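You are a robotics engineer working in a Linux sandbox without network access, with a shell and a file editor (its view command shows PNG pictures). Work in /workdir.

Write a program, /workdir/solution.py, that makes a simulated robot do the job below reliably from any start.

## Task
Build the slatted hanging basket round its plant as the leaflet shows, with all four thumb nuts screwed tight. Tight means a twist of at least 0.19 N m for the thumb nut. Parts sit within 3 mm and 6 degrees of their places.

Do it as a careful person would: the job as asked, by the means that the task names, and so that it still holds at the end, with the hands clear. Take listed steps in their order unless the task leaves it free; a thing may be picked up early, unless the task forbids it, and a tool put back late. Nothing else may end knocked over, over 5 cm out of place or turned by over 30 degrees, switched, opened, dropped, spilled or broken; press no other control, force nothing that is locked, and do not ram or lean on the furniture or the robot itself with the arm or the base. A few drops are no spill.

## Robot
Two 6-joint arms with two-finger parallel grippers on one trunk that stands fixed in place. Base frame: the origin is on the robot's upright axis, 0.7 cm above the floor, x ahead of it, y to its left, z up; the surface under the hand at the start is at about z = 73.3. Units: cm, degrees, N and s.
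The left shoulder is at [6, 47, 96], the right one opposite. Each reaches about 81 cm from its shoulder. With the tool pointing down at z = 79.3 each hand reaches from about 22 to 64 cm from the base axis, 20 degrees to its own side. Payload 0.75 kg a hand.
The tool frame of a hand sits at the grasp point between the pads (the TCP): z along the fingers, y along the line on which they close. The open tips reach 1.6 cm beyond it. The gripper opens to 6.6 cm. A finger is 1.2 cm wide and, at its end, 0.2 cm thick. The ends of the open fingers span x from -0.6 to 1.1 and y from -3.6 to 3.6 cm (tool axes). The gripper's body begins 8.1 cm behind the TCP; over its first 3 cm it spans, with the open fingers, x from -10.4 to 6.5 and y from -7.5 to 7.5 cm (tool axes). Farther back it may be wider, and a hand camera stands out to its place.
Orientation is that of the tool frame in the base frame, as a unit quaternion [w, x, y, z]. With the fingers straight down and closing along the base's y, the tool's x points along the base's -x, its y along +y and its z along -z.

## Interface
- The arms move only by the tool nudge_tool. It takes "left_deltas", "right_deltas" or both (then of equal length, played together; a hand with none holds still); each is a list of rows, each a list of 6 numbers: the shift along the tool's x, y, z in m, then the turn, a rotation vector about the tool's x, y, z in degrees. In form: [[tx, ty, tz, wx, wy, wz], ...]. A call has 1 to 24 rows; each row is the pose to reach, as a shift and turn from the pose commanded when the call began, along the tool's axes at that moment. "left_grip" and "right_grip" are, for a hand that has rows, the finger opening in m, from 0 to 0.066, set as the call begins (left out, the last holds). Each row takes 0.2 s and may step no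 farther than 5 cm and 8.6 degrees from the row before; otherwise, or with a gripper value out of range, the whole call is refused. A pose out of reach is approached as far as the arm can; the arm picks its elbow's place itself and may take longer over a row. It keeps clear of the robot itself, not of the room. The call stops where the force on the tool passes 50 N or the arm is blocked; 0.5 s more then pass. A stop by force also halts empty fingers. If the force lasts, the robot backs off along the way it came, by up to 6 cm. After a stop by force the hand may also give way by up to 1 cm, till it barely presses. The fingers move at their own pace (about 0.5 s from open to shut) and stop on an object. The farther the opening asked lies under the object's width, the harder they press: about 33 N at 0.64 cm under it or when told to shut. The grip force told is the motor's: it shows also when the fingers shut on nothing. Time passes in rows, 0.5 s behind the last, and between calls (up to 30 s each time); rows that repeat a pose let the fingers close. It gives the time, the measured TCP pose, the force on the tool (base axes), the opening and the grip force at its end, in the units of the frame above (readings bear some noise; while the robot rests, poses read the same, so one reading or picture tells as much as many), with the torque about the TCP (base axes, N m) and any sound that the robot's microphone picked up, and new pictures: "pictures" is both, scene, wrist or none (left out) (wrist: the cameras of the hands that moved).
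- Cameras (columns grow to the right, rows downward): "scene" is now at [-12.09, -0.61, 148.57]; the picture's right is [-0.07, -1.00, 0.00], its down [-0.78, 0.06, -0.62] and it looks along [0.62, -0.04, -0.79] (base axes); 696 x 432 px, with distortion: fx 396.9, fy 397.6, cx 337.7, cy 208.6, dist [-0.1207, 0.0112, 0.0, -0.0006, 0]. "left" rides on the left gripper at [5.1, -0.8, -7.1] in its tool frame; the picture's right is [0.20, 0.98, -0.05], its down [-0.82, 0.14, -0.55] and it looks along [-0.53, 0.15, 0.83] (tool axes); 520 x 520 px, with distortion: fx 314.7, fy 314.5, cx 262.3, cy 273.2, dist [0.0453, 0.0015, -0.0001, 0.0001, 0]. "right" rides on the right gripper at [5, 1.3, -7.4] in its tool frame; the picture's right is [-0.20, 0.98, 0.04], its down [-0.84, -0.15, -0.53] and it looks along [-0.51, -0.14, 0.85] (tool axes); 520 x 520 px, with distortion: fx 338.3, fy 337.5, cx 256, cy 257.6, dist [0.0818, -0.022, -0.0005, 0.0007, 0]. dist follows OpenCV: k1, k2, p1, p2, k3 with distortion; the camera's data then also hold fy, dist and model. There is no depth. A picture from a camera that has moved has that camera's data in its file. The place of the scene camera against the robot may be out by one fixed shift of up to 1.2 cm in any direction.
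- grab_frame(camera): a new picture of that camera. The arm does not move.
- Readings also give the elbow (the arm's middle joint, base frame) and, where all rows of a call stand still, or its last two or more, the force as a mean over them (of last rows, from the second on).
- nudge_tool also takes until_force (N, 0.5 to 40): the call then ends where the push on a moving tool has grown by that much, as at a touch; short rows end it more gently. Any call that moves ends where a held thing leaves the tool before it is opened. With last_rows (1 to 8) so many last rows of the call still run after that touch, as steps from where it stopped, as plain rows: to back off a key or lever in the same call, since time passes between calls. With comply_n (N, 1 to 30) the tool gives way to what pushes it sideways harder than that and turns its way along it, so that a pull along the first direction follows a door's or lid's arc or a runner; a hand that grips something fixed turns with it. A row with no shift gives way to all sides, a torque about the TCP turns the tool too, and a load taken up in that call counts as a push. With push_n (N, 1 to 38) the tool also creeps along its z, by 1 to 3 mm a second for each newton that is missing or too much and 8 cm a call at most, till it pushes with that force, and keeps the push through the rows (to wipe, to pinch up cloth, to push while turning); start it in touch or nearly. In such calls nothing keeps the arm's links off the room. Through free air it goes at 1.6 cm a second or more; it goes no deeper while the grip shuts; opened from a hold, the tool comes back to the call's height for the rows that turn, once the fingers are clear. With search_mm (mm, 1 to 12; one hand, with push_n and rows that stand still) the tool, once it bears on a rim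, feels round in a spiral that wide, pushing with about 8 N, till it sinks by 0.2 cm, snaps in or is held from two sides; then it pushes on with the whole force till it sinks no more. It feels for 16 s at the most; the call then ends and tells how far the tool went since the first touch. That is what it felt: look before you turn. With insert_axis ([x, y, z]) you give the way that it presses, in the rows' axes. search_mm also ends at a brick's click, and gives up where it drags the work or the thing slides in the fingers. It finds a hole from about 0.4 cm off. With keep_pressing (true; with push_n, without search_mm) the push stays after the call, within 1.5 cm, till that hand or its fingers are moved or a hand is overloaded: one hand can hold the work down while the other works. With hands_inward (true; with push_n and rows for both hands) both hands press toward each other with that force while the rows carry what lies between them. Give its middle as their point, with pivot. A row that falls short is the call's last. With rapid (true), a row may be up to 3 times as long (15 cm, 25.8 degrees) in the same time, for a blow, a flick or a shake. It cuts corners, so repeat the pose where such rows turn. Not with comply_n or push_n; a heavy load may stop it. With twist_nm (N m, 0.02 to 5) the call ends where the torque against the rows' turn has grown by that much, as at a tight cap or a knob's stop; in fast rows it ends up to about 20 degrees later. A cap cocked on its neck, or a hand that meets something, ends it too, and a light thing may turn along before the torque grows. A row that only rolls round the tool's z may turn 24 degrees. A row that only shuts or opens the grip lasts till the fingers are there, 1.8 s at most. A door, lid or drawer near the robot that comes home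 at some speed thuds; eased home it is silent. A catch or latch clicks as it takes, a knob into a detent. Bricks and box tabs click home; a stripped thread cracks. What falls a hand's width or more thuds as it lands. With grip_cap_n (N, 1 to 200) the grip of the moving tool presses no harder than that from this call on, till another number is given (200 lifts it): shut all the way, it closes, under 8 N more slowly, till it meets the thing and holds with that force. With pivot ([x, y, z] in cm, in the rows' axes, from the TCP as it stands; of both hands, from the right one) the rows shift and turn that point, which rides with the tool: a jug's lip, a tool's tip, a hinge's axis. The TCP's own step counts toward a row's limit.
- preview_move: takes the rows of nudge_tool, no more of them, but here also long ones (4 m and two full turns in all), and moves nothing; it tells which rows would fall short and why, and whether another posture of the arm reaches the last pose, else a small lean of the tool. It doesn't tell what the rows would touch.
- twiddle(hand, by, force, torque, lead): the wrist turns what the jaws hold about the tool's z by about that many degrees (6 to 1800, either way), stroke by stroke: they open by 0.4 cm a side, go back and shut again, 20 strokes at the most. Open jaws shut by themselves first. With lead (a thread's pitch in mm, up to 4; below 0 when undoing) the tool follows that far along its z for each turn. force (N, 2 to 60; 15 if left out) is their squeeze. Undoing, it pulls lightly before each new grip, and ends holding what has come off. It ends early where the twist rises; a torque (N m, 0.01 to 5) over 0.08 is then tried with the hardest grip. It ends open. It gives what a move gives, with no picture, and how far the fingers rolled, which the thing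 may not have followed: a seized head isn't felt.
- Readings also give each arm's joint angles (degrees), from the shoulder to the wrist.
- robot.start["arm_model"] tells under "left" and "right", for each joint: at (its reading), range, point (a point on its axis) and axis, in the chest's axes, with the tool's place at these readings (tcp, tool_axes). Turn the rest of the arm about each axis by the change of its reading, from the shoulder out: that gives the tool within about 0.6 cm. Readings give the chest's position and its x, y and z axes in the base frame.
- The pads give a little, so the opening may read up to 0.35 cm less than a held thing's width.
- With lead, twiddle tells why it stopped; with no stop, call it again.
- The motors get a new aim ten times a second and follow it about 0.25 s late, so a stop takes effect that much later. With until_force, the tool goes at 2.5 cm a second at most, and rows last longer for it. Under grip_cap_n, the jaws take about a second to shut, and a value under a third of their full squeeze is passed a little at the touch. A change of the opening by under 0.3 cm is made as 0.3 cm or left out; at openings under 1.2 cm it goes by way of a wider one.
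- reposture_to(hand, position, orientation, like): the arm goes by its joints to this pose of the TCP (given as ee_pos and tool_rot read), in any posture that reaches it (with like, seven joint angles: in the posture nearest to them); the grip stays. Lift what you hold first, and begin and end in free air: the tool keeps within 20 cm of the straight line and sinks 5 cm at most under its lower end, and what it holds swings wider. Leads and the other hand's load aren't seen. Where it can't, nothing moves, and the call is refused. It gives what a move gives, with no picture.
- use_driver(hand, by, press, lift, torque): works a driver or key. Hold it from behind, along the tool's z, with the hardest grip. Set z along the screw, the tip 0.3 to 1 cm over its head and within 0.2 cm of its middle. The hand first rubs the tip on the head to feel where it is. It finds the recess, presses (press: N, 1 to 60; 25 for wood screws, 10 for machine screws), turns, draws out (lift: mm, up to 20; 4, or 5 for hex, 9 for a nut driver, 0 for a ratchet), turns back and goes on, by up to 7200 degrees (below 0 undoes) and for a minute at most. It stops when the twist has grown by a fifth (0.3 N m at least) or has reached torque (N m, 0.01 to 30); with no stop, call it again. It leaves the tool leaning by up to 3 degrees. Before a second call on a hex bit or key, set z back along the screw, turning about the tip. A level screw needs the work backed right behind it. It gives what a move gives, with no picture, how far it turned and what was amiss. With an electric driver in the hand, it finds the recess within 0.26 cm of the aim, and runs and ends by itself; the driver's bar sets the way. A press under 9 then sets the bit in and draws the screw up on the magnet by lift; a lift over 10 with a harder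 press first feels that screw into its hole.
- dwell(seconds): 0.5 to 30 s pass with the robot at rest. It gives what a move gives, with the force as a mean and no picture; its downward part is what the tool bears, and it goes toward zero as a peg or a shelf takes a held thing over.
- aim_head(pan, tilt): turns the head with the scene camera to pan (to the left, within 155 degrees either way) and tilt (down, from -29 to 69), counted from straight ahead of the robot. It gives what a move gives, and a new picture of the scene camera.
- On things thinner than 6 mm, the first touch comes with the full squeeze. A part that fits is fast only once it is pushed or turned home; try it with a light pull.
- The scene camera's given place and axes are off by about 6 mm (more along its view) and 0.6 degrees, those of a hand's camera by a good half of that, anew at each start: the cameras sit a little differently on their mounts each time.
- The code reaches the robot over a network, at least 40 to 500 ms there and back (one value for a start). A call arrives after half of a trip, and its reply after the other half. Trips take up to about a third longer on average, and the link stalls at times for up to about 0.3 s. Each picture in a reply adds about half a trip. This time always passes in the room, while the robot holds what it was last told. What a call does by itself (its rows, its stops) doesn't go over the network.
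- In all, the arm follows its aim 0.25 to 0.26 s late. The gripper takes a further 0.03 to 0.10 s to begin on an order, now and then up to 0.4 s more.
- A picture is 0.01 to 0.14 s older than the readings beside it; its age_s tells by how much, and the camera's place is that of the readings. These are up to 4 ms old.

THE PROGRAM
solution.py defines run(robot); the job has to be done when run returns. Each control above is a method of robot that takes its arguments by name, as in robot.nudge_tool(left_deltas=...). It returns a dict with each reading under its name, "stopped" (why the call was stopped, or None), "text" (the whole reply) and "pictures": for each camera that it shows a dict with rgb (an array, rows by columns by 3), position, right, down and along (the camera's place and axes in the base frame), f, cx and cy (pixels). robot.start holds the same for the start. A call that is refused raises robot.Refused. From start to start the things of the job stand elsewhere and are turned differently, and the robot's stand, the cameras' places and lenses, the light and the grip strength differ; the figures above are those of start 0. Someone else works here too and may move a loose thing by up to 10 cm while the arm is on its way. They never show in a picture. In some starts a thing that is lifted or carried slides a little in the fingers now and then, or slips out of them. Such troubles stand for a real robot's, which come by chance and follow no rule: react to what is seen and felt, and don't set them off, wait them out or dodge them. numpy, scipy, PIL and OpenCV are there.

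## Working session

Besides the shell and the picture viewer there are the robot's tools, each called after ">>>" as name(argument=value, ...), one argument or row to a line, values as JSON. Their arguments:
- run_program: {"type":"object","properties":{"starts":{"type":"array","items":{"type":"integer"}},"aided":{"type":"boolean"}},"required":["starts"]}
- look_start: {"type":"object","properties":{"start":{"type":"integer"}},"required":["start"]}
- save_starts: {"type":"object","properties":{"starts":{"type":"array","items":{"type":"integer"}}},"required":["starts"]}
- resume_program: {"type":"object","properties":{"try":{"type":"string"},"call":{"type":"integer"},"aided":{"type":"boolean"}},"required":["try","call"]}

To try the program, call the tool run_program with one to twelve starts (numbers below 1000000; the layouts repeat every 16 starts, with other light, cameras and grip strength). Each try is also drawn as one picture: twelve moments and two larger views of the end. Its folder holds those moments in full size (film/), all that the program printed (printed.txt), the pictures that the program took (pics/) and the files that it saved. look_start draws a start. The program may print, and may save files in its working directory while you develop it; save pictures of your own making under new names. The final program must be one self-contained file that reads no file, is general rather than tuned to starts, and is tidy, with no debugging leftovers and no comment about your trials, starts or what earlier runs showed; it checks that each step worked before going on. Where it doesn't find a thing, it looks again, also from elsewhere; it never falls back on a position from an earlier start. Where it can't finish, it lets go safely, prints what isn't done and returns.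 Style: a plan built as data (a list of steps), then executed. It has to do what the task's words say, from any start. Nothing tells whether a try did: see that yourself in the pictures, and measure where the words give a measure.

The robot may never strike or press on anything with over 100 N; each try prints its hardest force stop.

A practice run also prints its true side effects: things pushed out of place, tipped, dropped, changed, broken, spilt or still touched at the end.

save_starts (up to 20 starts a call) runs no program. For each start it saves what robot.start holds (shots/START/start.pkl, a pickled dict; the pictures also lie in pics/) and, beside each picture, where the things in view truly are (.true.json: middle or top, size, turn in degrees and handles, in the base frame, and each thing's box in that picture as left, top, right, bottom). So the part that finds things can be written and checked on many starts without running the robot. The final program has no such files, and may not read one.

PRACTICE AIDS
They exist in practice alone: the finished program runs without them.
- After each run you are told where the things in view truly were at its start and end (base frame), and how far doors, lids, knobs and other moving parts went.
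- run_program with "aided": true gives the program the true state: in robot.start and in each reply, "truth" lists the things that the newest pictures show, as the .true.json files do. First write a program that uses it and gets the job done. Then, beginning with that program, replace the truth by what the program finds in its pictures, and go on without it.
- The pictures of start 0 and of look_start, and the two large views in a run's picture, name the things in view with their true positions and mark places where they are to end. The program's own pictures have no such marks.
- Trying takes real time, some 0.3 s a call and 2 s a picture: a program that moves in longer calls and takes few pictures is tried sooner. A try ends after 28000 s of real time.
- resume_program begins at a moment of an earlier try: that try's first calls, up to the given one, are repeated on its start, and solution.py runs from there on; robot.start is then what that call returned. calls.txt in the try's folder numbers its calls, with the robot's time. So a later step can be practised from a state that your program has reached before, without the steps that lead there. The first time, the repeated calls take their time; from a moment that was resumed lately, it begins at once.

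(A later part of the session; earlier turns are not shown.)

```bash
cd /workdir && cat src/60_bench.py
```

```text
# ---------------------------------------------------------------- the table and what is on it

KIT = {"brown": 8, "white": 4, "strap": 2, "nut": 4}
# The robot's own stand and the feet of its arms, as prisms.
STAND = [(0, 0, 20, 62, 0.1, 0, 84), (6, 47, 11, 9, 1, 0, 89), (6, -47, 11, 9, 1, 0, 89)]
FOREARM_RADIUS = 4.0
MAT = 20.0
ON_TABLE = (0.4, 0.4, 0.3, 0.4, 0.4, 2)     # spread of a part that a chart has shown
ROUND_ON_TABLE = (0.3, 0.3, 0.3, 0, 0, 0)
POT_ON_TABLE = (0.8, 0.8, 0.25, 2, 2, 0)
PROPPED = (0.5, 0.5, 0.5, 4, 6, 3, 0)


def fit_on_table(part, views, doubt=1.0):
    """Like fit_edges, for a part that lies on the table about where it is thought to."""
    amounts = np.array({"nut": ROUND_ON_TABLE, "plant": POT_ON_TABLE}.get(part.kind, ON_TABLE)) * doubt
    if not amounts[5] and 0 < part.tilt < 180:
        amounts[5] = 12 * doubt
    return fit_edges(part, views, spread_about(part.pose.inverse @ Pose(part.foot, rot_z(part.pose.yaw)), amounts))


def fit_propped(part, views):
    """Like fit_edges, for a part that is given on the table but may rest on another one."""
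    return max((fit_edges(replace(part, pose=part.pose.raised(height)), views, PROPPED) for height in (0.8, 1.6)),
               key=lambda fit: fit[1])


def recognise(part, views):
    """Like fit_on_table, for a part that is given upright but may have fallen over."""
    fits = [fit_on_table(part, views)]
    for tilt in TOPPLED.get(part.kind, ()) if fits[0][1] < 0.85 else ():
        step = 360 if tilt == 180 or part.kind in SLATS else 30 if part.kind == "nut" else 180
        for yaw in range(0, 360, step):
            fallen, share = fit_on_table(part.lying(part.foot, part.pose.yaw + yaw, tilt), views, 1.4)
            dev.margin(part, fits[0], (fallen, share))  # DEV
            if share > (0.65 if part.kind == "nut" else 0.55):
                fits.append((fallen, share))
    if part.kind != "nut" and best_fit(fits)[1] < 0.65:
        propped, share = fit_propped(part, views)
        dev.log("propped?", part.kind, best_fit(fits)[1], share, propped.pose.p - part.pose.p, propped.pose.R[2])  # DEV
        fits += [(propped, share)] * (share > max(0.62, best_fit(fits)[1] + 0.12))
    return best_fit(fits)


def best_fit(fits):
    """A nut on its head suits much of an upright one's outline, and an upright slat much of a fallen one's."""
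    return max(fits, key=lambda fit: fit[1] + {0: 0, 180: 0.06}.get(fit[0].tilt, -0.05))


def views_onto(point, views, steep=0.5, most=8):
    """The views that show a point best."""
    good = [view for view in views if unit(point - view.pose.p)[2] < -steep and view.shows(view.project(point), 20)]
    return sorted(good, key=lambda view: norm(point - view.pose.p))[:most]


def morph(mask, operation, size):
    return cv2.morphologyEx(mask.astype(np.uint8), operation,
                            cv2.getStructuringElement(cv2.MORPH_ELLIPSE, (size, size))) > 0


class Bench:
    """What is known of the table: its extent, the tall things that stand on it, and the parts."""

    CELL = 0.3

    def __init__(self, views, height):
        self.height, self.parts, self.floor, self.site = height, [], None, None
        self.measured = False       # whether the floor has been measured from close by where it now stands
        chart = self.chart(views, 0.0)
        paint = morph(cv2.blur(chart.like("table"), (5, 5)) > 0.55, cv2.MORPH_OPEN, 5)
        patches = ndimage.label(morph(paint, cv2.MORPH_DILATE, 9))[0]
        paint &= patches == np.bincount(patches[patches > 0]).argmax()
        hull = cv2.convexHull(cv2.findNonZero(paint.astype(np.uint8)))
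        self.points, top = chart.points, cv2.fillConvexPoly(np.zeros(paint.shape, np.uint8), hull, 1) > 0
        covered = ndimage.label(morph(top & ~paint, cv2.MORPH_OPEN, 25))[0]
        at_the_back = covered[~np.pad(top, ((0, 8), (0, 0)))[8:]]
        tall = morph(np.isin(covered, at_the_back[at_the_back > 0]), cv2.MORPH_DILATE, 11)
        tall = morph(tall & ~paint, cv2.MORPH_OPEN, 11)
        self.from_tall = ndimage.distance_transform_edt(~tall) * self.CELL if tall.any() else np.full(top.shape, 99.0)
        self.from_edge = ndimage.distance_transform_edt(top) * self.CELL
        self.open = (self.from_edge > 0.9) & (self.from_tall > 1)
        self.from_mat = self._from_mat((chart.like("strap") - 1.2 * paint + 0.1) * self.open)

    def chart(self, views, height, hiding=()):
        return Chart(views, [49, 0, self.height + height], (40, 112), self.CELL, 0.45, hiding)

    def _from_mat(self, evidence):
        """Each place's distance from the edge of the square mat, below zero on the mat."""
        around = np.stack(np.meshgrid(*[np.arange(-52, 53) * self.CELL] * 2, [0], indexing="ij"), -1)[:, :, 0]
        fits = []
        for yaw in range(0, 90, 2):
            square = np.abs(around @ rot_z(yaw)).max(-1) < MAT / 2
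            score = cv2.filter2D(evidence, -1, square.astype(float))
            fits.append((score.max(), yaw, score.argmax()))
        _, yaw, index = max(fits)
        return np.abs((self.points - self.points.reshape(-1, 3)[index]) @ rot_z(yaw)).max(-1) - MAT / 2

    def look_up(self, layer, points):
        index = np.round((points[..., :2] - self.points[0, 0, :2]) / self.CELL).astype(int)
        return layer[index[..., 0].clip(0, layer.shape[0] - 1), index[..., 1].clip(0, layer.shape[1] - 1)]

    def loose(self, *kinds):
        return [part for part in self.parts
                if not part.built and part is not self.floor and (part.kind in kinds or not kinds)]

    def built_at(self, kind, seat):
        """The part that has been put into a seat, if there is one."""
        return next((part for part in self.parts
                     if part.built and part.kind == kind and norm(part.pose.p - self.floor.at(seat.p)) < 0.5), None)

    def fit_basket(self, views, spread):
        """Like fit_edges, for the floor with its rods and the slats and straps on them."""
        floor, built = self.floor, [part for part in self.parts if part.built]
        edges = [model_edges("floor"), model_edges("rods")]
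        for part in built:
            if part.kind not in ("plant", "nut"):
                seat, own = floor.pose.inverse @ part.pose, model_edges(part.kind)[::2]
                own = own[np.hypot(np.abs(own[:, 0, 0]) - ROD, own[:, 0, 1]) > 0.7] @ seat.R.T
                own[:, 0] += seat.p / floor.scale
                edges.append(own)
        return fit_edges(floor, views, spread, self.edges_in_sight(floor, np.vstack(edges), views))

    def edges_in_sight(self, part, edges, views, without=None):
        room = Room(self, [self.floor, *(other for other in self.parts if other.built and other is not without)])
        return [edges[~room.hides(part.at(edges[:, 0]), view.pose.p)] for view in views]

    def move_basket(self, pose):
        """Note a new pose of the floor, with all that is built on it."""
        change = pose @ self.floor.pose.inverse
        for part in self.parts:
            if part.built:
                part.pose = change @ part.pose
        self.floor.pose = pose

    def find_basket(self, views):
        """See that the basket stands where it did; else look for it round its plant."""
        def fitted(pose):
            self.move_basket(pose)
            near = views_onto(pose(UP * 5), views, 0.35, 3)
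            return self.fit_basket(near, (0.9, 0.9, 0.3, 0.6, 0.6, 4, 0)) if near else (replace(self.floor), 0.0)

        last = self.floor.pose
        fits = [fitted(last)]
        if fits[0][1] < 0.6:
            places = self.points[::3, ::3][norm(self.points[::3, ::3] - last.p) < 18]
            plant = find_plant(views, places + UP * self.floor.size[2], self.floor.scale)
            for turn in range(-90, 91, 10) if plant else ():
                fits.append(fitted(Pose([*plant.pose.p[:2], last.p[2]], rot_z(last.yaw + turn))))
        floor, share = max(fits, key=lambda fit: fit[1])
        dev.log("find basket", len(fits), share, floor.pose.p - last.p, floor.pose.yaw - last.yaw)  # DEV
        moved = share > 0.45 and norm(floor.pose(CORNERS) - last(CORNERS)).max() > 0.9
        self.move_basket(floor.pose if moved else last)
        self.measured &= not moved

    def find_floor(self, views):
        """The bare floor, which stands on the table or may have fallen onto another part."""
        chart = self.chart(views, SIZE["floor"][2])
        found = [one for scale in (0.94, 1.0, 1.06) for one in chart.match("floor", scale, self.open, 0.35)]
        if not found:
            raise Setback("the basket's floor is nowhere to be seen")
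        floor = max(found, key=lambda one: one[0])[1]
        near = views_onto(floor.pose.p, views)
        level, share = fit_edges(floor, near, (0.5, 0.5, 0.4, 1, 1, 2, 0.04))
        propped, other_share = fit_propped(replace(floor, scale=self.floor.scale), near) if self.floor else (None, 0)
        return propped if other_share > share + 0.1 else level

    def find_loose_plant(self, views, allowed):
        """The plant, which stands on the table or may have fallen over."""
        plant = find_plant(views, self.points[::3, ::3][allowed[::3, ::3]], self.floor.scale)
        fits = [fit_on_table(plant, views_onto(plant.at(UP * 4), views, 0.3))] if plant else []
        if not fits or fits[0][1] < 0.55:
            for _, pot in self.chart(views, SIZE["pot"][2]).match("pot", self.floor.scale, allowed)[:3]:
                fits += [fit_on_table(replace(pot, kind="plant").lying(pot.pose.p, pot.pose.yaw + yaw, tilt),
                                      views_onto(pot.pose.p, views, most=5))
                         for yaw in (-90, 90) for tilt in TOPPLED["plant"]]
        dev.log("plant", [(part.tilt, round(share, 2)) for part, share in fits])  # DEV
        plant, share = best_fit(fits) if fits else (None, 0)
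        if share < 0.3:
            raise Setback("the plant is nowhere to be seen")
        return plant

    def take_stock(self, views):
        """Find anew the floor, with what is built on it, and all loose parts."""
        self.parts = [part for part in self.parts if part.built]
        if self.parts:
            self.find_basket(views)
        else:
            self.floor, self.measured = self.find_floor(views), False
        self.parts.append(self.floor)
        scale, allowed = self.floor.scale, self.open & ~self._under(self.floor)
        if not any(part.kind == "plant" for part in self.parts):
            self.parts.append(self.find_loose_plant(views, allowed))
            allowed &= norm((self.points - self.parts[-1].foot)[..., :2]) > 3
        hiding = [part for part in self.parts if part is not self.floor]
        raised, flat = self.chart(views, 1.3, hiding), self.chart(views, 0.3, hiding)
        # The mat is as dark as the straps: on it, they show only as lighter than their own shadows.
        plain = flat.colour[..., 1] < 1.1 * ndimage.grey_opening(flat.colour[..., 1], 9)
        flat.colour[plain & (self.from_mat < 0.3)] = TABLE_PAINT
        for kind, count in KIT.items():
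            count -= sum(part.kind == kind for part in self.parts)
            chart, found = flat if kind == "strap" else raised, []
            for score, part in chart.match(kind, scale, allowed, 0.3)[:count and count + 3]:
                part.pose.p[2] = self.height
                fit = fit_on_table if kind == "nut" else recognise      # how a nut lies shows only from close by
                part, share = fit(part, views_onto(part.pose.p, views, most=4))
                found += [(score + 2 * share, part)] * (share > 0.35 and score + share > 0.85)
            for _, part in sorted(found, key=lambda one: -one[0])[:count]:
                self.parts.append(part)
                allowed &= ~self._under(part)

    def _under(self, part):
        return np.all(np.abs((self.points - part.foot) @ rot_z(part.pose.yaw))[..., :2] < part.size[:2] / 2 + 0.3, -1)


class Room:
    """The free space among some parts, the tall things on the table and the robot's stand."""

    def __init__(self, bench, parts):
        self.bench = bench
        frames = [Pose()] * len(STAND) + [part.pose for part in parts for _ in PRISMS[part.kind]]
        sizes = np.vstack(STAND + [np.array(PRISMS[part.kind]) * part.scale for part in parts])
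        self.axes = np.array([frame.R for frame in frames])
        self.middles = np.array([frame([*size[:2], size[5:].mean()]) for frame, size in zip(frames, sizes)])
        self.halves, self.radii = np.c_[sizes[:, 2:4], (sizes[:, 6] - sizes[:, 5]) / 2], sizes[:, 4]

    def _gaps(self, points, which=slice(None)):
        beyond = np.abs((points - self.middles[which, None]) @ self.axes[which]) - self.halves[which, None]
        aside = norm(np.maximum(beyond[..., :2], 0)) - self.radii[which, None]
        return np.where((aside > 0) & (beyond[..., 2] > 0), np.hypot(aside, beyond[..., 2]),
                        np.maximum(aside, beyond[..., 2]))

    def gaps(self, points, enough=6.0):
        """How far each point is from the nearest thing; the table's top doesn't count."""
        middle = (points.min(0) + points.max(0)) / 2
        near = self._gaps(middle[None])[:, 0] < norm(points - middle).max() + enough
        tall = np.maximum(self.bench.look_up(self.bench.from_tall, points), points[:, 2] - self.bench.height - 32)
        return np.minimum(self._gaps(points, near).min(0, initial=enough), tall)

    def hides(self, points, eye):
        """Which of these points are hidden from an eye."""
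        start, ray = (points - self.middles[:, None]) @ self.axes, unit(eye - points) @ self.axes + 1e-9
        halves = (self.halves + np.outer(self.radii, [0.8, 0.8, 0]) - 0.03)[:, None]
        entry, leave = np.sort([(-halves - start) / ray, (halves - start) / ray], 0)
        return ((entry.max(-1) < leave.min(-1)) & (leave.min(-1) > 0)).any(0)

    def around(self, arm, motors, opening, load=None):
        """The least gap between the arm, with its load if one is given, and anything else."""
        tool = arm.pose_at(motors)
        fingers = tool(np.vstack([finger_points(round(opening, 1), side) for side in (-1, 1)]))
        body = tool(arm.body)
        gap = min(self.gaps(fingers).min(), self.gaps(body).min() - 0.3, body[:, 2].min() - self.bench.height - 0.3,
                  self.gaps(arm.forearm(motors), 10).min() - FOREARM_RADIUS)
        return gap if load is None else min(gap, self.gaps(tool(load)).min())

    def strain(self, arm, pose, grasp, lift=2.5, least=0.35):
        """How awkward it is to take or leave a part at this pose; infinite if it can't be done."""
        tool = pose @ grasp.tool
        stations = []
        for station in (tool, tool.raised(lift), tool @ Pose([0, 0, -grasp.approach])):
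            stations.append(arm.solve(station, margin=3))
            if stations[-1] is None:
                return np.inf
        gap = np.inf
        for motors in stations:
            gap = min(gap, self.around(arm, motors, grasp.opening))
            if gap < least:
                return np.inf
        elbow, wrist = np.min(stations, 0)[[2, 4]]
        return 2 * ramp(gap, 1.5, 0.3) + ramp(stations[0][1], 64, 68) + ramp(elbow, 50, 26) + 1.5 * ramp(wrist, 30, 12)

    def route(self, arm, goal, opening, load=None):
        """Motor angles along a clear way to a pose, as low as the things in between allow."""
        start, end, best, least = arm.pose, arm.reach(goal), None, 0.6
        ends = np.array([self.around(arm, motors, opening, load) for motors in (arm.motors, end)])
        tips = np.vstack([finger_points(round(opening, 1), -1), finger_points(round(opening, 1), 1)]
                         + ([] if load is None else [load]))
        lowest = min(start(tips)[:, 2].min() - 0.3, goal(tips)[:, 2].min() - 0.3, self.bench.height + 2.5)
        heights, sweeps = (0, 7, 12, 16.5, 20, 23.5, 27, 31), (arm.sweep, arm.level_sweep, arm.staged_sweep)
        if norm((goal.p - start.p)[:2]) > 16:
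            heights = heights[4 if load is None else 1:]
        for backing, cross, height in itertools.product((0, 6, 3, 12), sweeps, heights):
            stops = [self.lifted(arm, pose @ Pose(-backing * UP), tips, height, load is None) for pose in (start, goal)]
            if not all(stops):
                continue
            path = (arm.way(arm.motors, stops[0]) + cross(arm.reach(stops[0]), arm.reach(stops[1]))
                    + arm.way(arm.reach(stops[1]), goal))
            lack = 0.0
            for before, after in zip([arm.motors] + path, path):
                for motors in ((before + after) / 2, after):
                    tool = arm.pose_at(motors)
                    wanted = min(1.8, *(ends - 0.2 + 0.1 * norm(tool.p - [start.p, goal.p])))
                    lack = max(lack, wanted - self.around(arm, motors, opening, load), lowest - tool(tips)[:, 2].min())
                if lack >= least:
                    break
            if lack < least:
                best, least = path, lack
            if least <= 0:
                break
        if best is None:
            raise Setback(f"there is no clear way for the {arm.side} arm")
        return best

    def lifted(self, arm, pose, tips=((0, 0, 0),), height=0.0, straighten=False):
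        """The pose lifted until these tool points are so high over the table.

        As far as reach demands, it is drawn in and, if that is allowed, made to lean less.
        """
        pose = pose.raised(max(0.0, self.bench.height + height - pose(tips)[:, 2].min()))
        inward, downward = unit((arm.shoulder - pose.p) * [1, 1, 0]), np.cross(UP, pose.R[:, 2])
        poses = (Pose(pose.p + inward * pull, from_rotvec(downward * turn) @ pose.R)
                 for pull in range(0, 16, 2) for turn in (0, 15, 30)[:3 if straighten else 1])
        return next((pose for pose in poses if arm.solve(pose) is not None), None)
```

```bash
cd /workdir && cat src/70_choose.py src/80_hand.py
```

```text
# ---------------------------------------------------------------- choosing grasps and places

SITE_ROOM = 9.5            # half the width of the square that is cleared for the floor


def seat_of(kind, layer, side):
    """Where a part belongs in the floor's frame, at scale 1. Layers count from the floor, whose boards run along x."""
    height = SIZE["floor"][2] + min(layer, 6) * SIZE["brown"][2]
    if kind == "plant":
        return Pose(UP * height)
    if kind == "nut":
        return Pose(CORNERS[side] + UP * (height + SIZE["strap"][2]))
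    turn = rot_z(90 if kind in SLATS and layer % 2 == 0 else 0)
    return Pose(turn @ [0, side * ROD, height], turn)


def seat_poses(floor, kind, seat):
    """The poses in which a part sits in its seat, one for each way round."""
    step = {"plant": 10, "nut": 15}.get(kind, 180)
    return [floor.pose @ Pose(seat.p * floor.scale, seat.R @ rot_z(yaw)) for yaw in range(0, 360, step)]


def rod_height(floor, seat):
    """How far the rods' ends stand above a seat."""
    return (ROD_TOP - seat.p[2]) * floor.scale


class Planner:
    """Chooses which hand takes what, how, and where it is put."""

    def __init__(self, bench, arms):
        self.bench, self.arms = bench, arms
        self.builder = min(arms, key=lambda arm: arm.reach_to(bench.floor.pose.p))
        self.misses = []        # poses of the tool at which it has failed to take something

    def room(self, without=None, adding=()):
        parts = [part for part in self.bench.parts if part is not without]
        return Room(self.bench, parts + list(adding))

    def room_for(self, part):
        """The room for the hand that takes a part."""
        return self.room(part, [replace(part, kind="rods")] * (part.kind == "floor"))

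    def takes(self, arm, part, grasps, most=40):
        """Those of these grasps with which an arm can take a part, as (cost, grasp), the best first."""
        room, ways = self.room_for(part), []
        for grasp in grasps:
            tool = part.pose @ grasp.tool
            if arm.reach_to(tool.p) < 78 and len(ways) < most:
                cost = grasp.cost + room.strain(arm, part.pose, grasp)
                cost += sum(3 * ramp(norm(to_rotvec(miss.R.T @ tool.R)), 70, 0)
                            for miss in self.misses if norm(miss.p - tool.p) < 2)
                if cost < np.inf:
                    ways.append((cost, grasp))
        return sorted(ways, key=lambda way: way[0])

    def fittings(self, floor, kind, seat, room):
        """The grasps with which the builder can bring a part to its seat.

        Each comes with its cost, the part's pose in the seat and how far above it the hand must let go.
        """
        arm, top, ways, tried = self.builder, rod_height(floor, seat), {}, {}
        drops = {"plant": [0], "strap": [0], "nut": [top]}.get(kind, [0, 0.7, 1.4, 2.1, 2.8, 3.5])

        def judge(pose, grasp):
            if arm.solve((pose @ grasp.tool).raised(top + 2.5), margin=3) is None:
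                return np.inf, 0
            costs = ((room.strain(arm, pose.raised(drop), grasp, top - drop + 1, 0.6) + drop, drop) for drop in drops)
            return next((cost for cost in costs if cost[0] < np.inf), (np.inf, 0))

        for grasp in grasps_of(kind, floor.scale):
            for pose in seat_poses(floor, kind, seat) if grasp.builds else ():
                key = tuple(np.round((pose @ grasp.tool)(np.eye(3) * 10).ravel(), 2))
                if key not in tried:
                    tried[key] = judge(pose, grasp)
                if tried[key][0] < ways.get(grasp, [np.inf])[0]:
                    ways[grasp] = (tried[key][0], pose, tried[key][1])
        return ways

    def suits(self, floor, spare=0):
        """Whether the builder could do all the work on the floor where it stands."""
        for tip in floor.at(CORNERS + UP * ROD_TOP):
            facing = rot_z(heading(tip - self.builder.shoulder))
            motors = self.builder.solve(Pose(tip + UP * 3, facing @ FINGERS_DOWN), margin=3)
            if motors is None or motors[2] < 42 + spare:
                return False
        room = Room(self.bench, [floor, Part("plant", floor.pose.raised(floor.size[2]), floor.scale)])
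        return all(self.fittings(floor, "brown", seat_of("brown", layer, side), room)
                   for layer in (0, 1) for side in (-1, 1))

    def within_reach(self, part, among):
        """Whether a hand could take a part if only these things stood round it."""
        room = Room(self.bench, [other for other in among if other is not part])
        return any(room.strain(arm, part.pose, grasp) < np.inf for grasp in part.grasps if grasp.cost < LAST_RESORT
                   for arm in self.arms if arm.reach_to(part.pose(grasp.tool.p)) < 78)

    def floor_grasp(self, site, among):
        """The builder's best grasp for carrying the floor to a site among these parts, if it has one."""
        floor = self.bench.floor
        ways = [(grasp.cost, grasp) for grasp in grasps_of("floor", floor.scale)]
        for pose in (floor.pose, site):
            room = Room(self.bench, [*among, Part("rods", pose, floor.scale)])
            ways = [(cost + room.strain(self.builder, pose, grasp), grasp) for cost, grasp in ways if cost < np.inf]
        cost, grasp = min(ways, key=lambda way: way[0], default=(np.inf, None))
        return grasp if cost < np.inf else None

    def choose_site(self):
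        """Choose the builder and where it is to build. Returns that pose, and the floor's grasp if it has to move."""
        bench, floor = self.bench, self.bench.floor
        self.builder = min(self.arms, key=lambda arm: arm.reach_to(floor.pose.p))
        hemmed_in = [part for part in bench.loose()
                     if not self.within_reach(part, [floor]) and self.within_reach(part, [])]
        firm = not floor.askew and self._firm_ground(floor.pose.p[None], floor.pose.R)[0]
        if firm and not hemmed_in and self.suits(floor):
            return floor.pose, None
        places = bench.points[::5, ::5].reshape(-1, 3)
        off_reach = np.abs(self.builder.reach_to(places) - 42)
        good = (off_reach < 7) & (bench.look_up(bench.from_tall, places) > 18)
        if floor.askew:
            good &= norm(places - floor.pose.p) > 2.5 * SITE_ROOM
        places, off_reach, sites = places[good], off_reach[good], []
        for turn in range(-45, 46, 15):
            facing = rot_z(floor.pose.yaw + turn)
            cost = norm(places - floor.pose.p) / 8 + abs(turn) / 40 + off_reach / 6
            cost += 3 * ~self._firm_ground(places, facing)
            cost[bench.look_up(bench.from_edge, places) < 13] = np.inf
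            for part in bench.loose():
                cost += np.abs(((part.skin() - places[:, None]) @ facing)[..., :2]).max(-1).min(-1) < SITE_ROOM
            sites += [(value, Pose(place, facing)) for value, place in zip(cost, places) if value < np.inf]
        for _, pose in sorted(sites, key=lambda site: site[0])[:300]:
            there = replace(floor, pose=pose)
            if (self.suits(there, spare=5) and self.floor_grasp(pose, [])
                    and all(self.within_reach(part, [replace(there, scale=floor.scale * 1.15)]) for part in hemmed_in)):
                return pose, self.floor_grasp(pose, [])
        raise Setback("there is no place within reach to build the basket")

    def _firm_ground(self, places, facing):
        """Where the floor wouldn't rock on the mat's edge."""
        corners = places[:, None] + CORNERS * 1.3 * self.bench.floor.scale @ facing.T
        return ((self.bench.look_up(self.bench.from_mat, corners).min(1) > 0)
                | (self.bench.look_up(self.bench.from_mat, places) < -4))

    def in_the_way(self):
        """The parts that have fallen over, lie on the site, or that no hand could take once the basket is built."""
        bench = self.bench
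        basket = Part("basket", bench.site, bench.floor.scale)
        for part in sorted(bench.loose(), key=lambda part: -part.skin()[:, 2].max()):
            near = np.abs(bench.site.inverse(part.skin())[:, :2]).max(1).min()
            if part.askew or not bench.measured and bench.site is not bench.floor.pose and (
                    near < SITE_ROOM or part.kind == "plant" and not self.floor_grasp(bench.site, [part])):
                yield part
            elif not self.within_reach(part, [replace(basket, kind="floor") if part.kind == "plant" else basket]):
                yield part

    def free_spots(self, part, arms, tilt):
        """Poses in which a part can be set on the table at this tilt, the handiest for these arms first."""
        bench = self.bench
        room = self.room(part, [Part("basket", bench.site, part.scale)])
        places = bench.points[::6, ::6].reshape(-1, 3)
        places = places[np.max([np.abs(arm.reach_to(places) - 46) for arm in arms], 0) < 22]
        gaps = np.array([room.gaps(row + UP * 0.2) for row in bench.points[::2, ::2]]).repeat(2, 0).repeat(2, 1)
        length, width, _ = part.size
        spots = []
        for yaw in range(0, 360, 15) if length > width else range(0, 360, 30):
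            spine = places[:, None] + np.linspace(-0.5, 0.5, 9)[:, None] * (length - width) * rot_z(yaw)[:, 0]
            gap = np.minimum(bench.look_up(gaps, spine), bench.look_up(bench.from_edge, spine) - 2).min(1) - width / 2
            from_mat = bench.look_up(bench.from_mat, spine)
            level = (from_mat.min(1) > width / 2 + 1) | (from_mat.max(1) < -width / 2 - 1) & (part.kind != "strap")
            cost = np.max([np.abs(arm.reach_to(places) - 44) for arm in arms], 0) - 2 * np.minimum(gap, 3.5)
            cost += norm(places - part.pose.p) / 10 + abs(wrap(yaw - part.pose.yaw)) / 90
            cost += np.where(level, 0, 3 if part.kind in SLATS else np.inf)
            cost += 0.5 * np.maximum(0, 19 - norm((places - bench.site.p)[:, :2]))
            cost[gap <= 1.5] = np.inf
            spots += [(value, place, yaw) for value, place in zip(cost, places) if value < np.inf]
        laid = (part.lying(place, yaw, tilt) for _, place, yaw in sorted(spots, key=lambda spot: spot[0])[:2500])
        return (there.pose for there in laid if room.gaps(there.skin()).min() > 1)

    def next_move(self, part, wanted):
        """The move (arm, grasp, spot) that rights a fallen part, or else makes it easier to take; if there is one."""
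        tipping, room = [grasp for grasp in part.grasps if grasp.builds], self.room(part)
        if part.tilt == 180:        # a nut on its head can be tipped to any side
            part.pose = min((part.pose @ Pose(R=rot_z(spin)) for spin in range(0, 360, 15)), key=lambda pose: min(
                room.strain(arm, pose, grasp) + (arm is not self.builder) for arm in self.arms for grasp in tipping))
        return (part.tilt and self.shift(part, tipping, TOPPLED[part.kind][part.tilt], wanted)
                or self.shift(part, part.grasps, part.tilt, wanted))

    def shift(self, part, using, tilt, wanted):
        """A move with one of these grasps that sets a part down at a tilt where the builder can go on with it.

        For an upright part, wanted may list the builder's grasps. Failing that, the builder is to get at it in any way.
        """
        ways = {arm: self.takes(arm, part, using, most=24) for arm in self.arms}
        ways = {arm: found for arm, found in ways.items() if found}
        movers = sorted(ways, key=lambda arm: ways[arm][0][0] + 1.5 * (arm is not self.builder))
        now = self.room(part)
        later = self.room(part, [Part("floor" if part.kind == "plant" else "basket", self.bench.site, part.scale)])
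        laid = part.lying(part.foot, 0, tilt)
        rested = laid.lying(part.foot, 0, laid.tilt)
        if rested.tilt or not wanted:
            wanted = [grasp for grasp in rested.grasps if grasp.builds]
        for grasps, ease in ((wanted, 2.5 if part.tilt else 1.2), (wanted, 4), (rested.grasps[:60], 4)):
            for arm in movers:
                for spot in self.free_spots(part, {arm, self.builder}, tilt):
                    rest = spot @ laid.pose.inverse @ rested.pose
                    if any(later.strain(self.builder, rest, grasp, least=0.9) < ease for grasp in grasps):
                        cost, grasp = min(((cost + now.strain(arm, spot, grasp, least=0.5 if tilt else 0.7), grasp)
                                           for cost, grasp in ways[arm]), key=lambda way: way[0])
                        if cost < ways[arm][0][0] + ease:
                            return arm, grasp, spot
        return None

# ---------------------------------------------------------------- handling parts

POT_GRIP, FULL_GRIP = 8, 200            # N
# How far a part may sit off its expected place in the fingers: shifts and turns in the tool's axes.
IN_HAND = np.array([0.2, 0.12, 0.2, 1.0, 2.0, 1.0])


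class Hand:
    """What one arm can do with parts: look at them, take them, carry them and set them down."""

    def __init__(self, arm, planner):
        self.arm, self.planner, self.bench = arm, planner, planner.bench
        self.part = self.grasp = self.hold = None       # what it holds, how, and its pose in the tool frame

    def travel(self, goal, grip=None, look=False):
        """Go to a pose along a clear way. The fingers close on the way, but open only once they are there."""
        arm = self.arm
        load = replace(self.part, pose=self.hold).skin() if self.part else None
        path = self.planner.room(self.part).route(arm, goal, arm.gap, load)
        if grip is None or grip < arm.gap + 0.2:
            return arm.follow(path, hold=2, grip=grip, look=look)
        arm.follow(path)
        return arm.rest(2, grip=grip, look=look)

    def viewpoint(self, point, turn, distance=13.0, aside=0.0):
        """A free pose of the tool, turned about like this, from which its camera sees a point."""
        room = self.planner.room(self.part)
        load = replace(self.part, pose=self.hold).skin() if self.part else None
        opening = self.arm.gap if self.part else WIDE_OPEN
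        outward = unit((point - self.arm.shoulder) * [1, 1, 0])
        options = itertools.product((0, -3, 3, -6, 6, 10), (0, 2, 4, 6, 9, -3), (0, 8, 16, -8, -16, -28), (0, -25, 25))
        for farther, pull, tilt, yaw in sorted(options, key=lambda option: np.abs(option) @ [1, 1, 0.33, 0.2]):
            leaning = from_rotvec(np.cross(outward, UP) * tilt) @ rot_z(yaw) @ turn
            pose = Pose(point - leaning @ [-3, aside, distance + farther] - outward * pull, leaning)
            motors = self.arm.solve(pose, margin=2)
            if motors is not None and room.around(self.arm, motors, opening, load) > 1.5:
                return pose
        raise Setback(f"the {self.arm.side} hand finds no place to look from")

    def inspect(self, part, turn):
        """Look at a part on the table from close by and measure where it is."""
        top = part.foot + UP * part.size[2]
        distance = 17 if part.kind in ("floor", "plant") else 13
        view = self.travel(self.viewpoint((part.foot + top) / 2, turn, distance), grip=WIDE_OPEN, look=True)
        fits, foot, yaw = [fit_on_table(part, [view])], part.foot, part.pose.yaw
        if part.kind != "plant":
            if fits[0][1] < 0.65:
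                chart = Chart([view], top, (12, 12), 0.2, 0.3)
                for _, found in chart.match(part.kind, part.scale, norm(chart.points - top) < 1.8, 0.3)[:1]:
                    foot, yaw = found.foot, yaw + (part.kind != "nut") * wrap(found.pose.yaw - yaw, 180)
            fits.append(recognise(part.lying(np.r_[foot[:2], self.bench.height], yaw, 0), [view]))
        self._accept(part, *best_fit(fits), view)

    @staticmethod
    def _accept(part, measured, share, view):
        dev.fit("look", part, measured, share, view)  # DEV
        if share < 0.5:
            raise Setback(f"{NAMES[part.kind]} doesn't look as expected")
        level = part.kind == "floor" and not measured.askew
        part.pose = Pose(measured.pose.p, rot_z(measured.pose.yaw)) if level else measured.pose
        part.view = view

    def take(self, part, grasp):
        """Pick a part up from the table. Tells whether it did: it doesn't if the part lies another way than planned."""
        arm, planned = self.arm, part.pose
        self.planner.misses.append(planned @ grasp.tool)
        self.inspect(part, (planned @ grasp.tool).R)
        if norm(to_rotvec(planned.R.T @ part.pose.R)) > 15:
            return False
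        back = Pose([0, 0, -grasp.approach])
        path = self.planner.room_for(part).route(arm, part.pose @ grasp.tool @ back, grasp.opening)
        view = arm.follow(path, hold=2, grip=grasp.opening, look=True)
        self._accept(part, *fit_on_table(part, [part.view, view, view], 0.5), view)
        tool = part.pose @ grasp.tool
        fine = 0.06 if part.kind == "nut" else 0.15
        arm.settle(tool @ back, 0.15, slack=0.4, tries=3)
        arm.slide(tool @ Pose([0, 0, -0.3]), step=0.8, hold=1)
        if norm(arm.pose.p - tool.p) > (0.9 if arm.force[2] > 5 else 1.4):
            raise Setback(f"the fingers met something on their way to {NAMES[part.kind]}")
        arm.settle(tool, fine, slack=0.1, tries=4)
        dev.log("at grasp", (tool.inverse @ arm.pose).p, arm.force)  # DEV
        slip = arm.pose.inverse @ tool
        self.grasp, self.hold = grasp, Pose(slip.p * [1, 0, 1], rot_y(to_rotvec(slip.R)[1])) @ grasp.tool.inverse
        arm.rest(2, grip=0, grip_cap_n=POT_GRIP if part.kind == "plant" else FULL_GRIP)
        dev.log("gap", arm.gap, grasp.width)  # DEV
        self.check_grip(part)
        self.part = part
        self.planner.misses.pop()
        part.view = arm.slide(arm.pose.raised(2.5), step=1.0, hold=1, look=True)
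        return True

    def check_grip(self, part):
        if not max(0.94 * self.grasp.width - 0.35, SHUT) < self.arm.gap < self.grasp.width + 0.35:
            raise Setback(f"the fingers don't hold {NAMES[part.kind]} as they should")

    def measure_hold(self, views, amounts=IN_HAND):
        """Measure how the part sits in the fingers, and blank it out of these views."""
        self.check_grip(self.part)
        views = [view.in_tool_frame() for view in views]
        amounts = amounts * ([1, 1, 1, 1, 1, 0] if self.part.kind == "nut" else 1)
        held, share = replace(self.part, pose=self.hold), 0.0
        for widening in (1, 3):
            spread = spread_about(self.hold.inverse @ Pose(UP * 0.7), amounts * widening)
            fit = fit_edges(replace(held, pose=self.hold), views, spread)
            if fit[1] > share + 0.06:
                held, share = fit
        dev.fit("hold", replace(held, pose=self.hold), held, share, views[-1])  # DEV
        if share < 0.5:
            raise Setback(f"{NAMES[self.part.kind]} has slid in the fingers")
        self.hold = held.pose
        for view in views:
            view.blank(held.skin())

    def lower(self, pose, depth):
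        """Let the tool down to this pose, and on by up to depth, until the load bears. Returns how far above it is."""
        arm = self.arm
        arm.slide(pose.raised(0.3), step=0.8, hold=1, learn=False)
        for height in np.arange(0, -depth, -0.25):
            arm.slide(pose.raised(height), hold=1, learn=False)
            dev.log("lower", height, arm.pose.p - pose.p, arm.force)  # DEV
            if arm.pose.p[2] - pose.p[2] > height + (0.3 if arm.force[2] > 3 else 0.9):
                break
        arm.press(np.zeros(3))
        return arm.pose.p[2] - pose.p[2]

    def release(self):
        """Open the fingers; only half as far if their backs wedge against something."""
        self.part, closed = None, self.arm.gap
        self.arm.rest(2, grip=self.grasp.opening, grip_cap_n=FULL_GRIP)
        if self.arm.gap < self.grasp.opening - 0.2:
            self.arm.rest(2, grip=(closed + self.arm.gap) / 2)

    def back_off(self):
        self.arm.follow(self.arm.way(self.arm.motors, self.arm.pose @ Pose([0, 0, -self.grasp.approach])))

    def give_up(self):
        """Draw back from whatever the hand was doing, and lay down the loose part that it may still hold."""
        arm = self.arm
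        if self.grasp and arm.gap < self.grasp.opening - 0.3 and (not self.part or arm.gap <= SHUT):
            arm.press(np.zeros(3))
            self.release()
        arm.follow(arm.way(arm.motors, self.planner.room().lifted(arm, arm.pose.raised(3))), learn=False)
        arm.anchor()
        if self.part:
            part, room, spot = self.part, self.planner.room(self.part), self.part.pose
            if norm(arm.pose.p - spot(self.grasp.tool.p)) > 8:
                spot = next((other for other in self.planner.free_spots(part, [arm], part.tilt)
                             if room.strain(arm, other, self.grasp, least=0.7) < np.inf), spot)
            self.put_down(spot, sag=0.35 * part.size[2])

    def put_down(self, spot, sag=0.0):
        """Set the held part on the table. It may hang lower in the fingers than is known, by up to sag."""
        part, laid, tool = self.part, replace(self.part, pose=spot), spot @ self.grasp.tool
        self.hold = self.hold.shifted(-sag * tool.R[2])
        tool = tool.raised(laid.foot[2] - replace(part, pose=tool @ self.hold).foot[2])
        self.travel(tool.raised(2.2))
        if self.arm.gap <= SHUT:
            raise Setback(f"{NAMES[part.kind]} has slipped out of the fingers")
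        self.lower(tool, 0.8 + sag)
        foot = np.r_[replace(part, pose=self.arm.pose @ self.hold).foot[:2], laid.foot[2]]
        part.pose = part.lying(foot, spot.yaw, laid.tilt).pose
        self.release()
        self.back_off()
```

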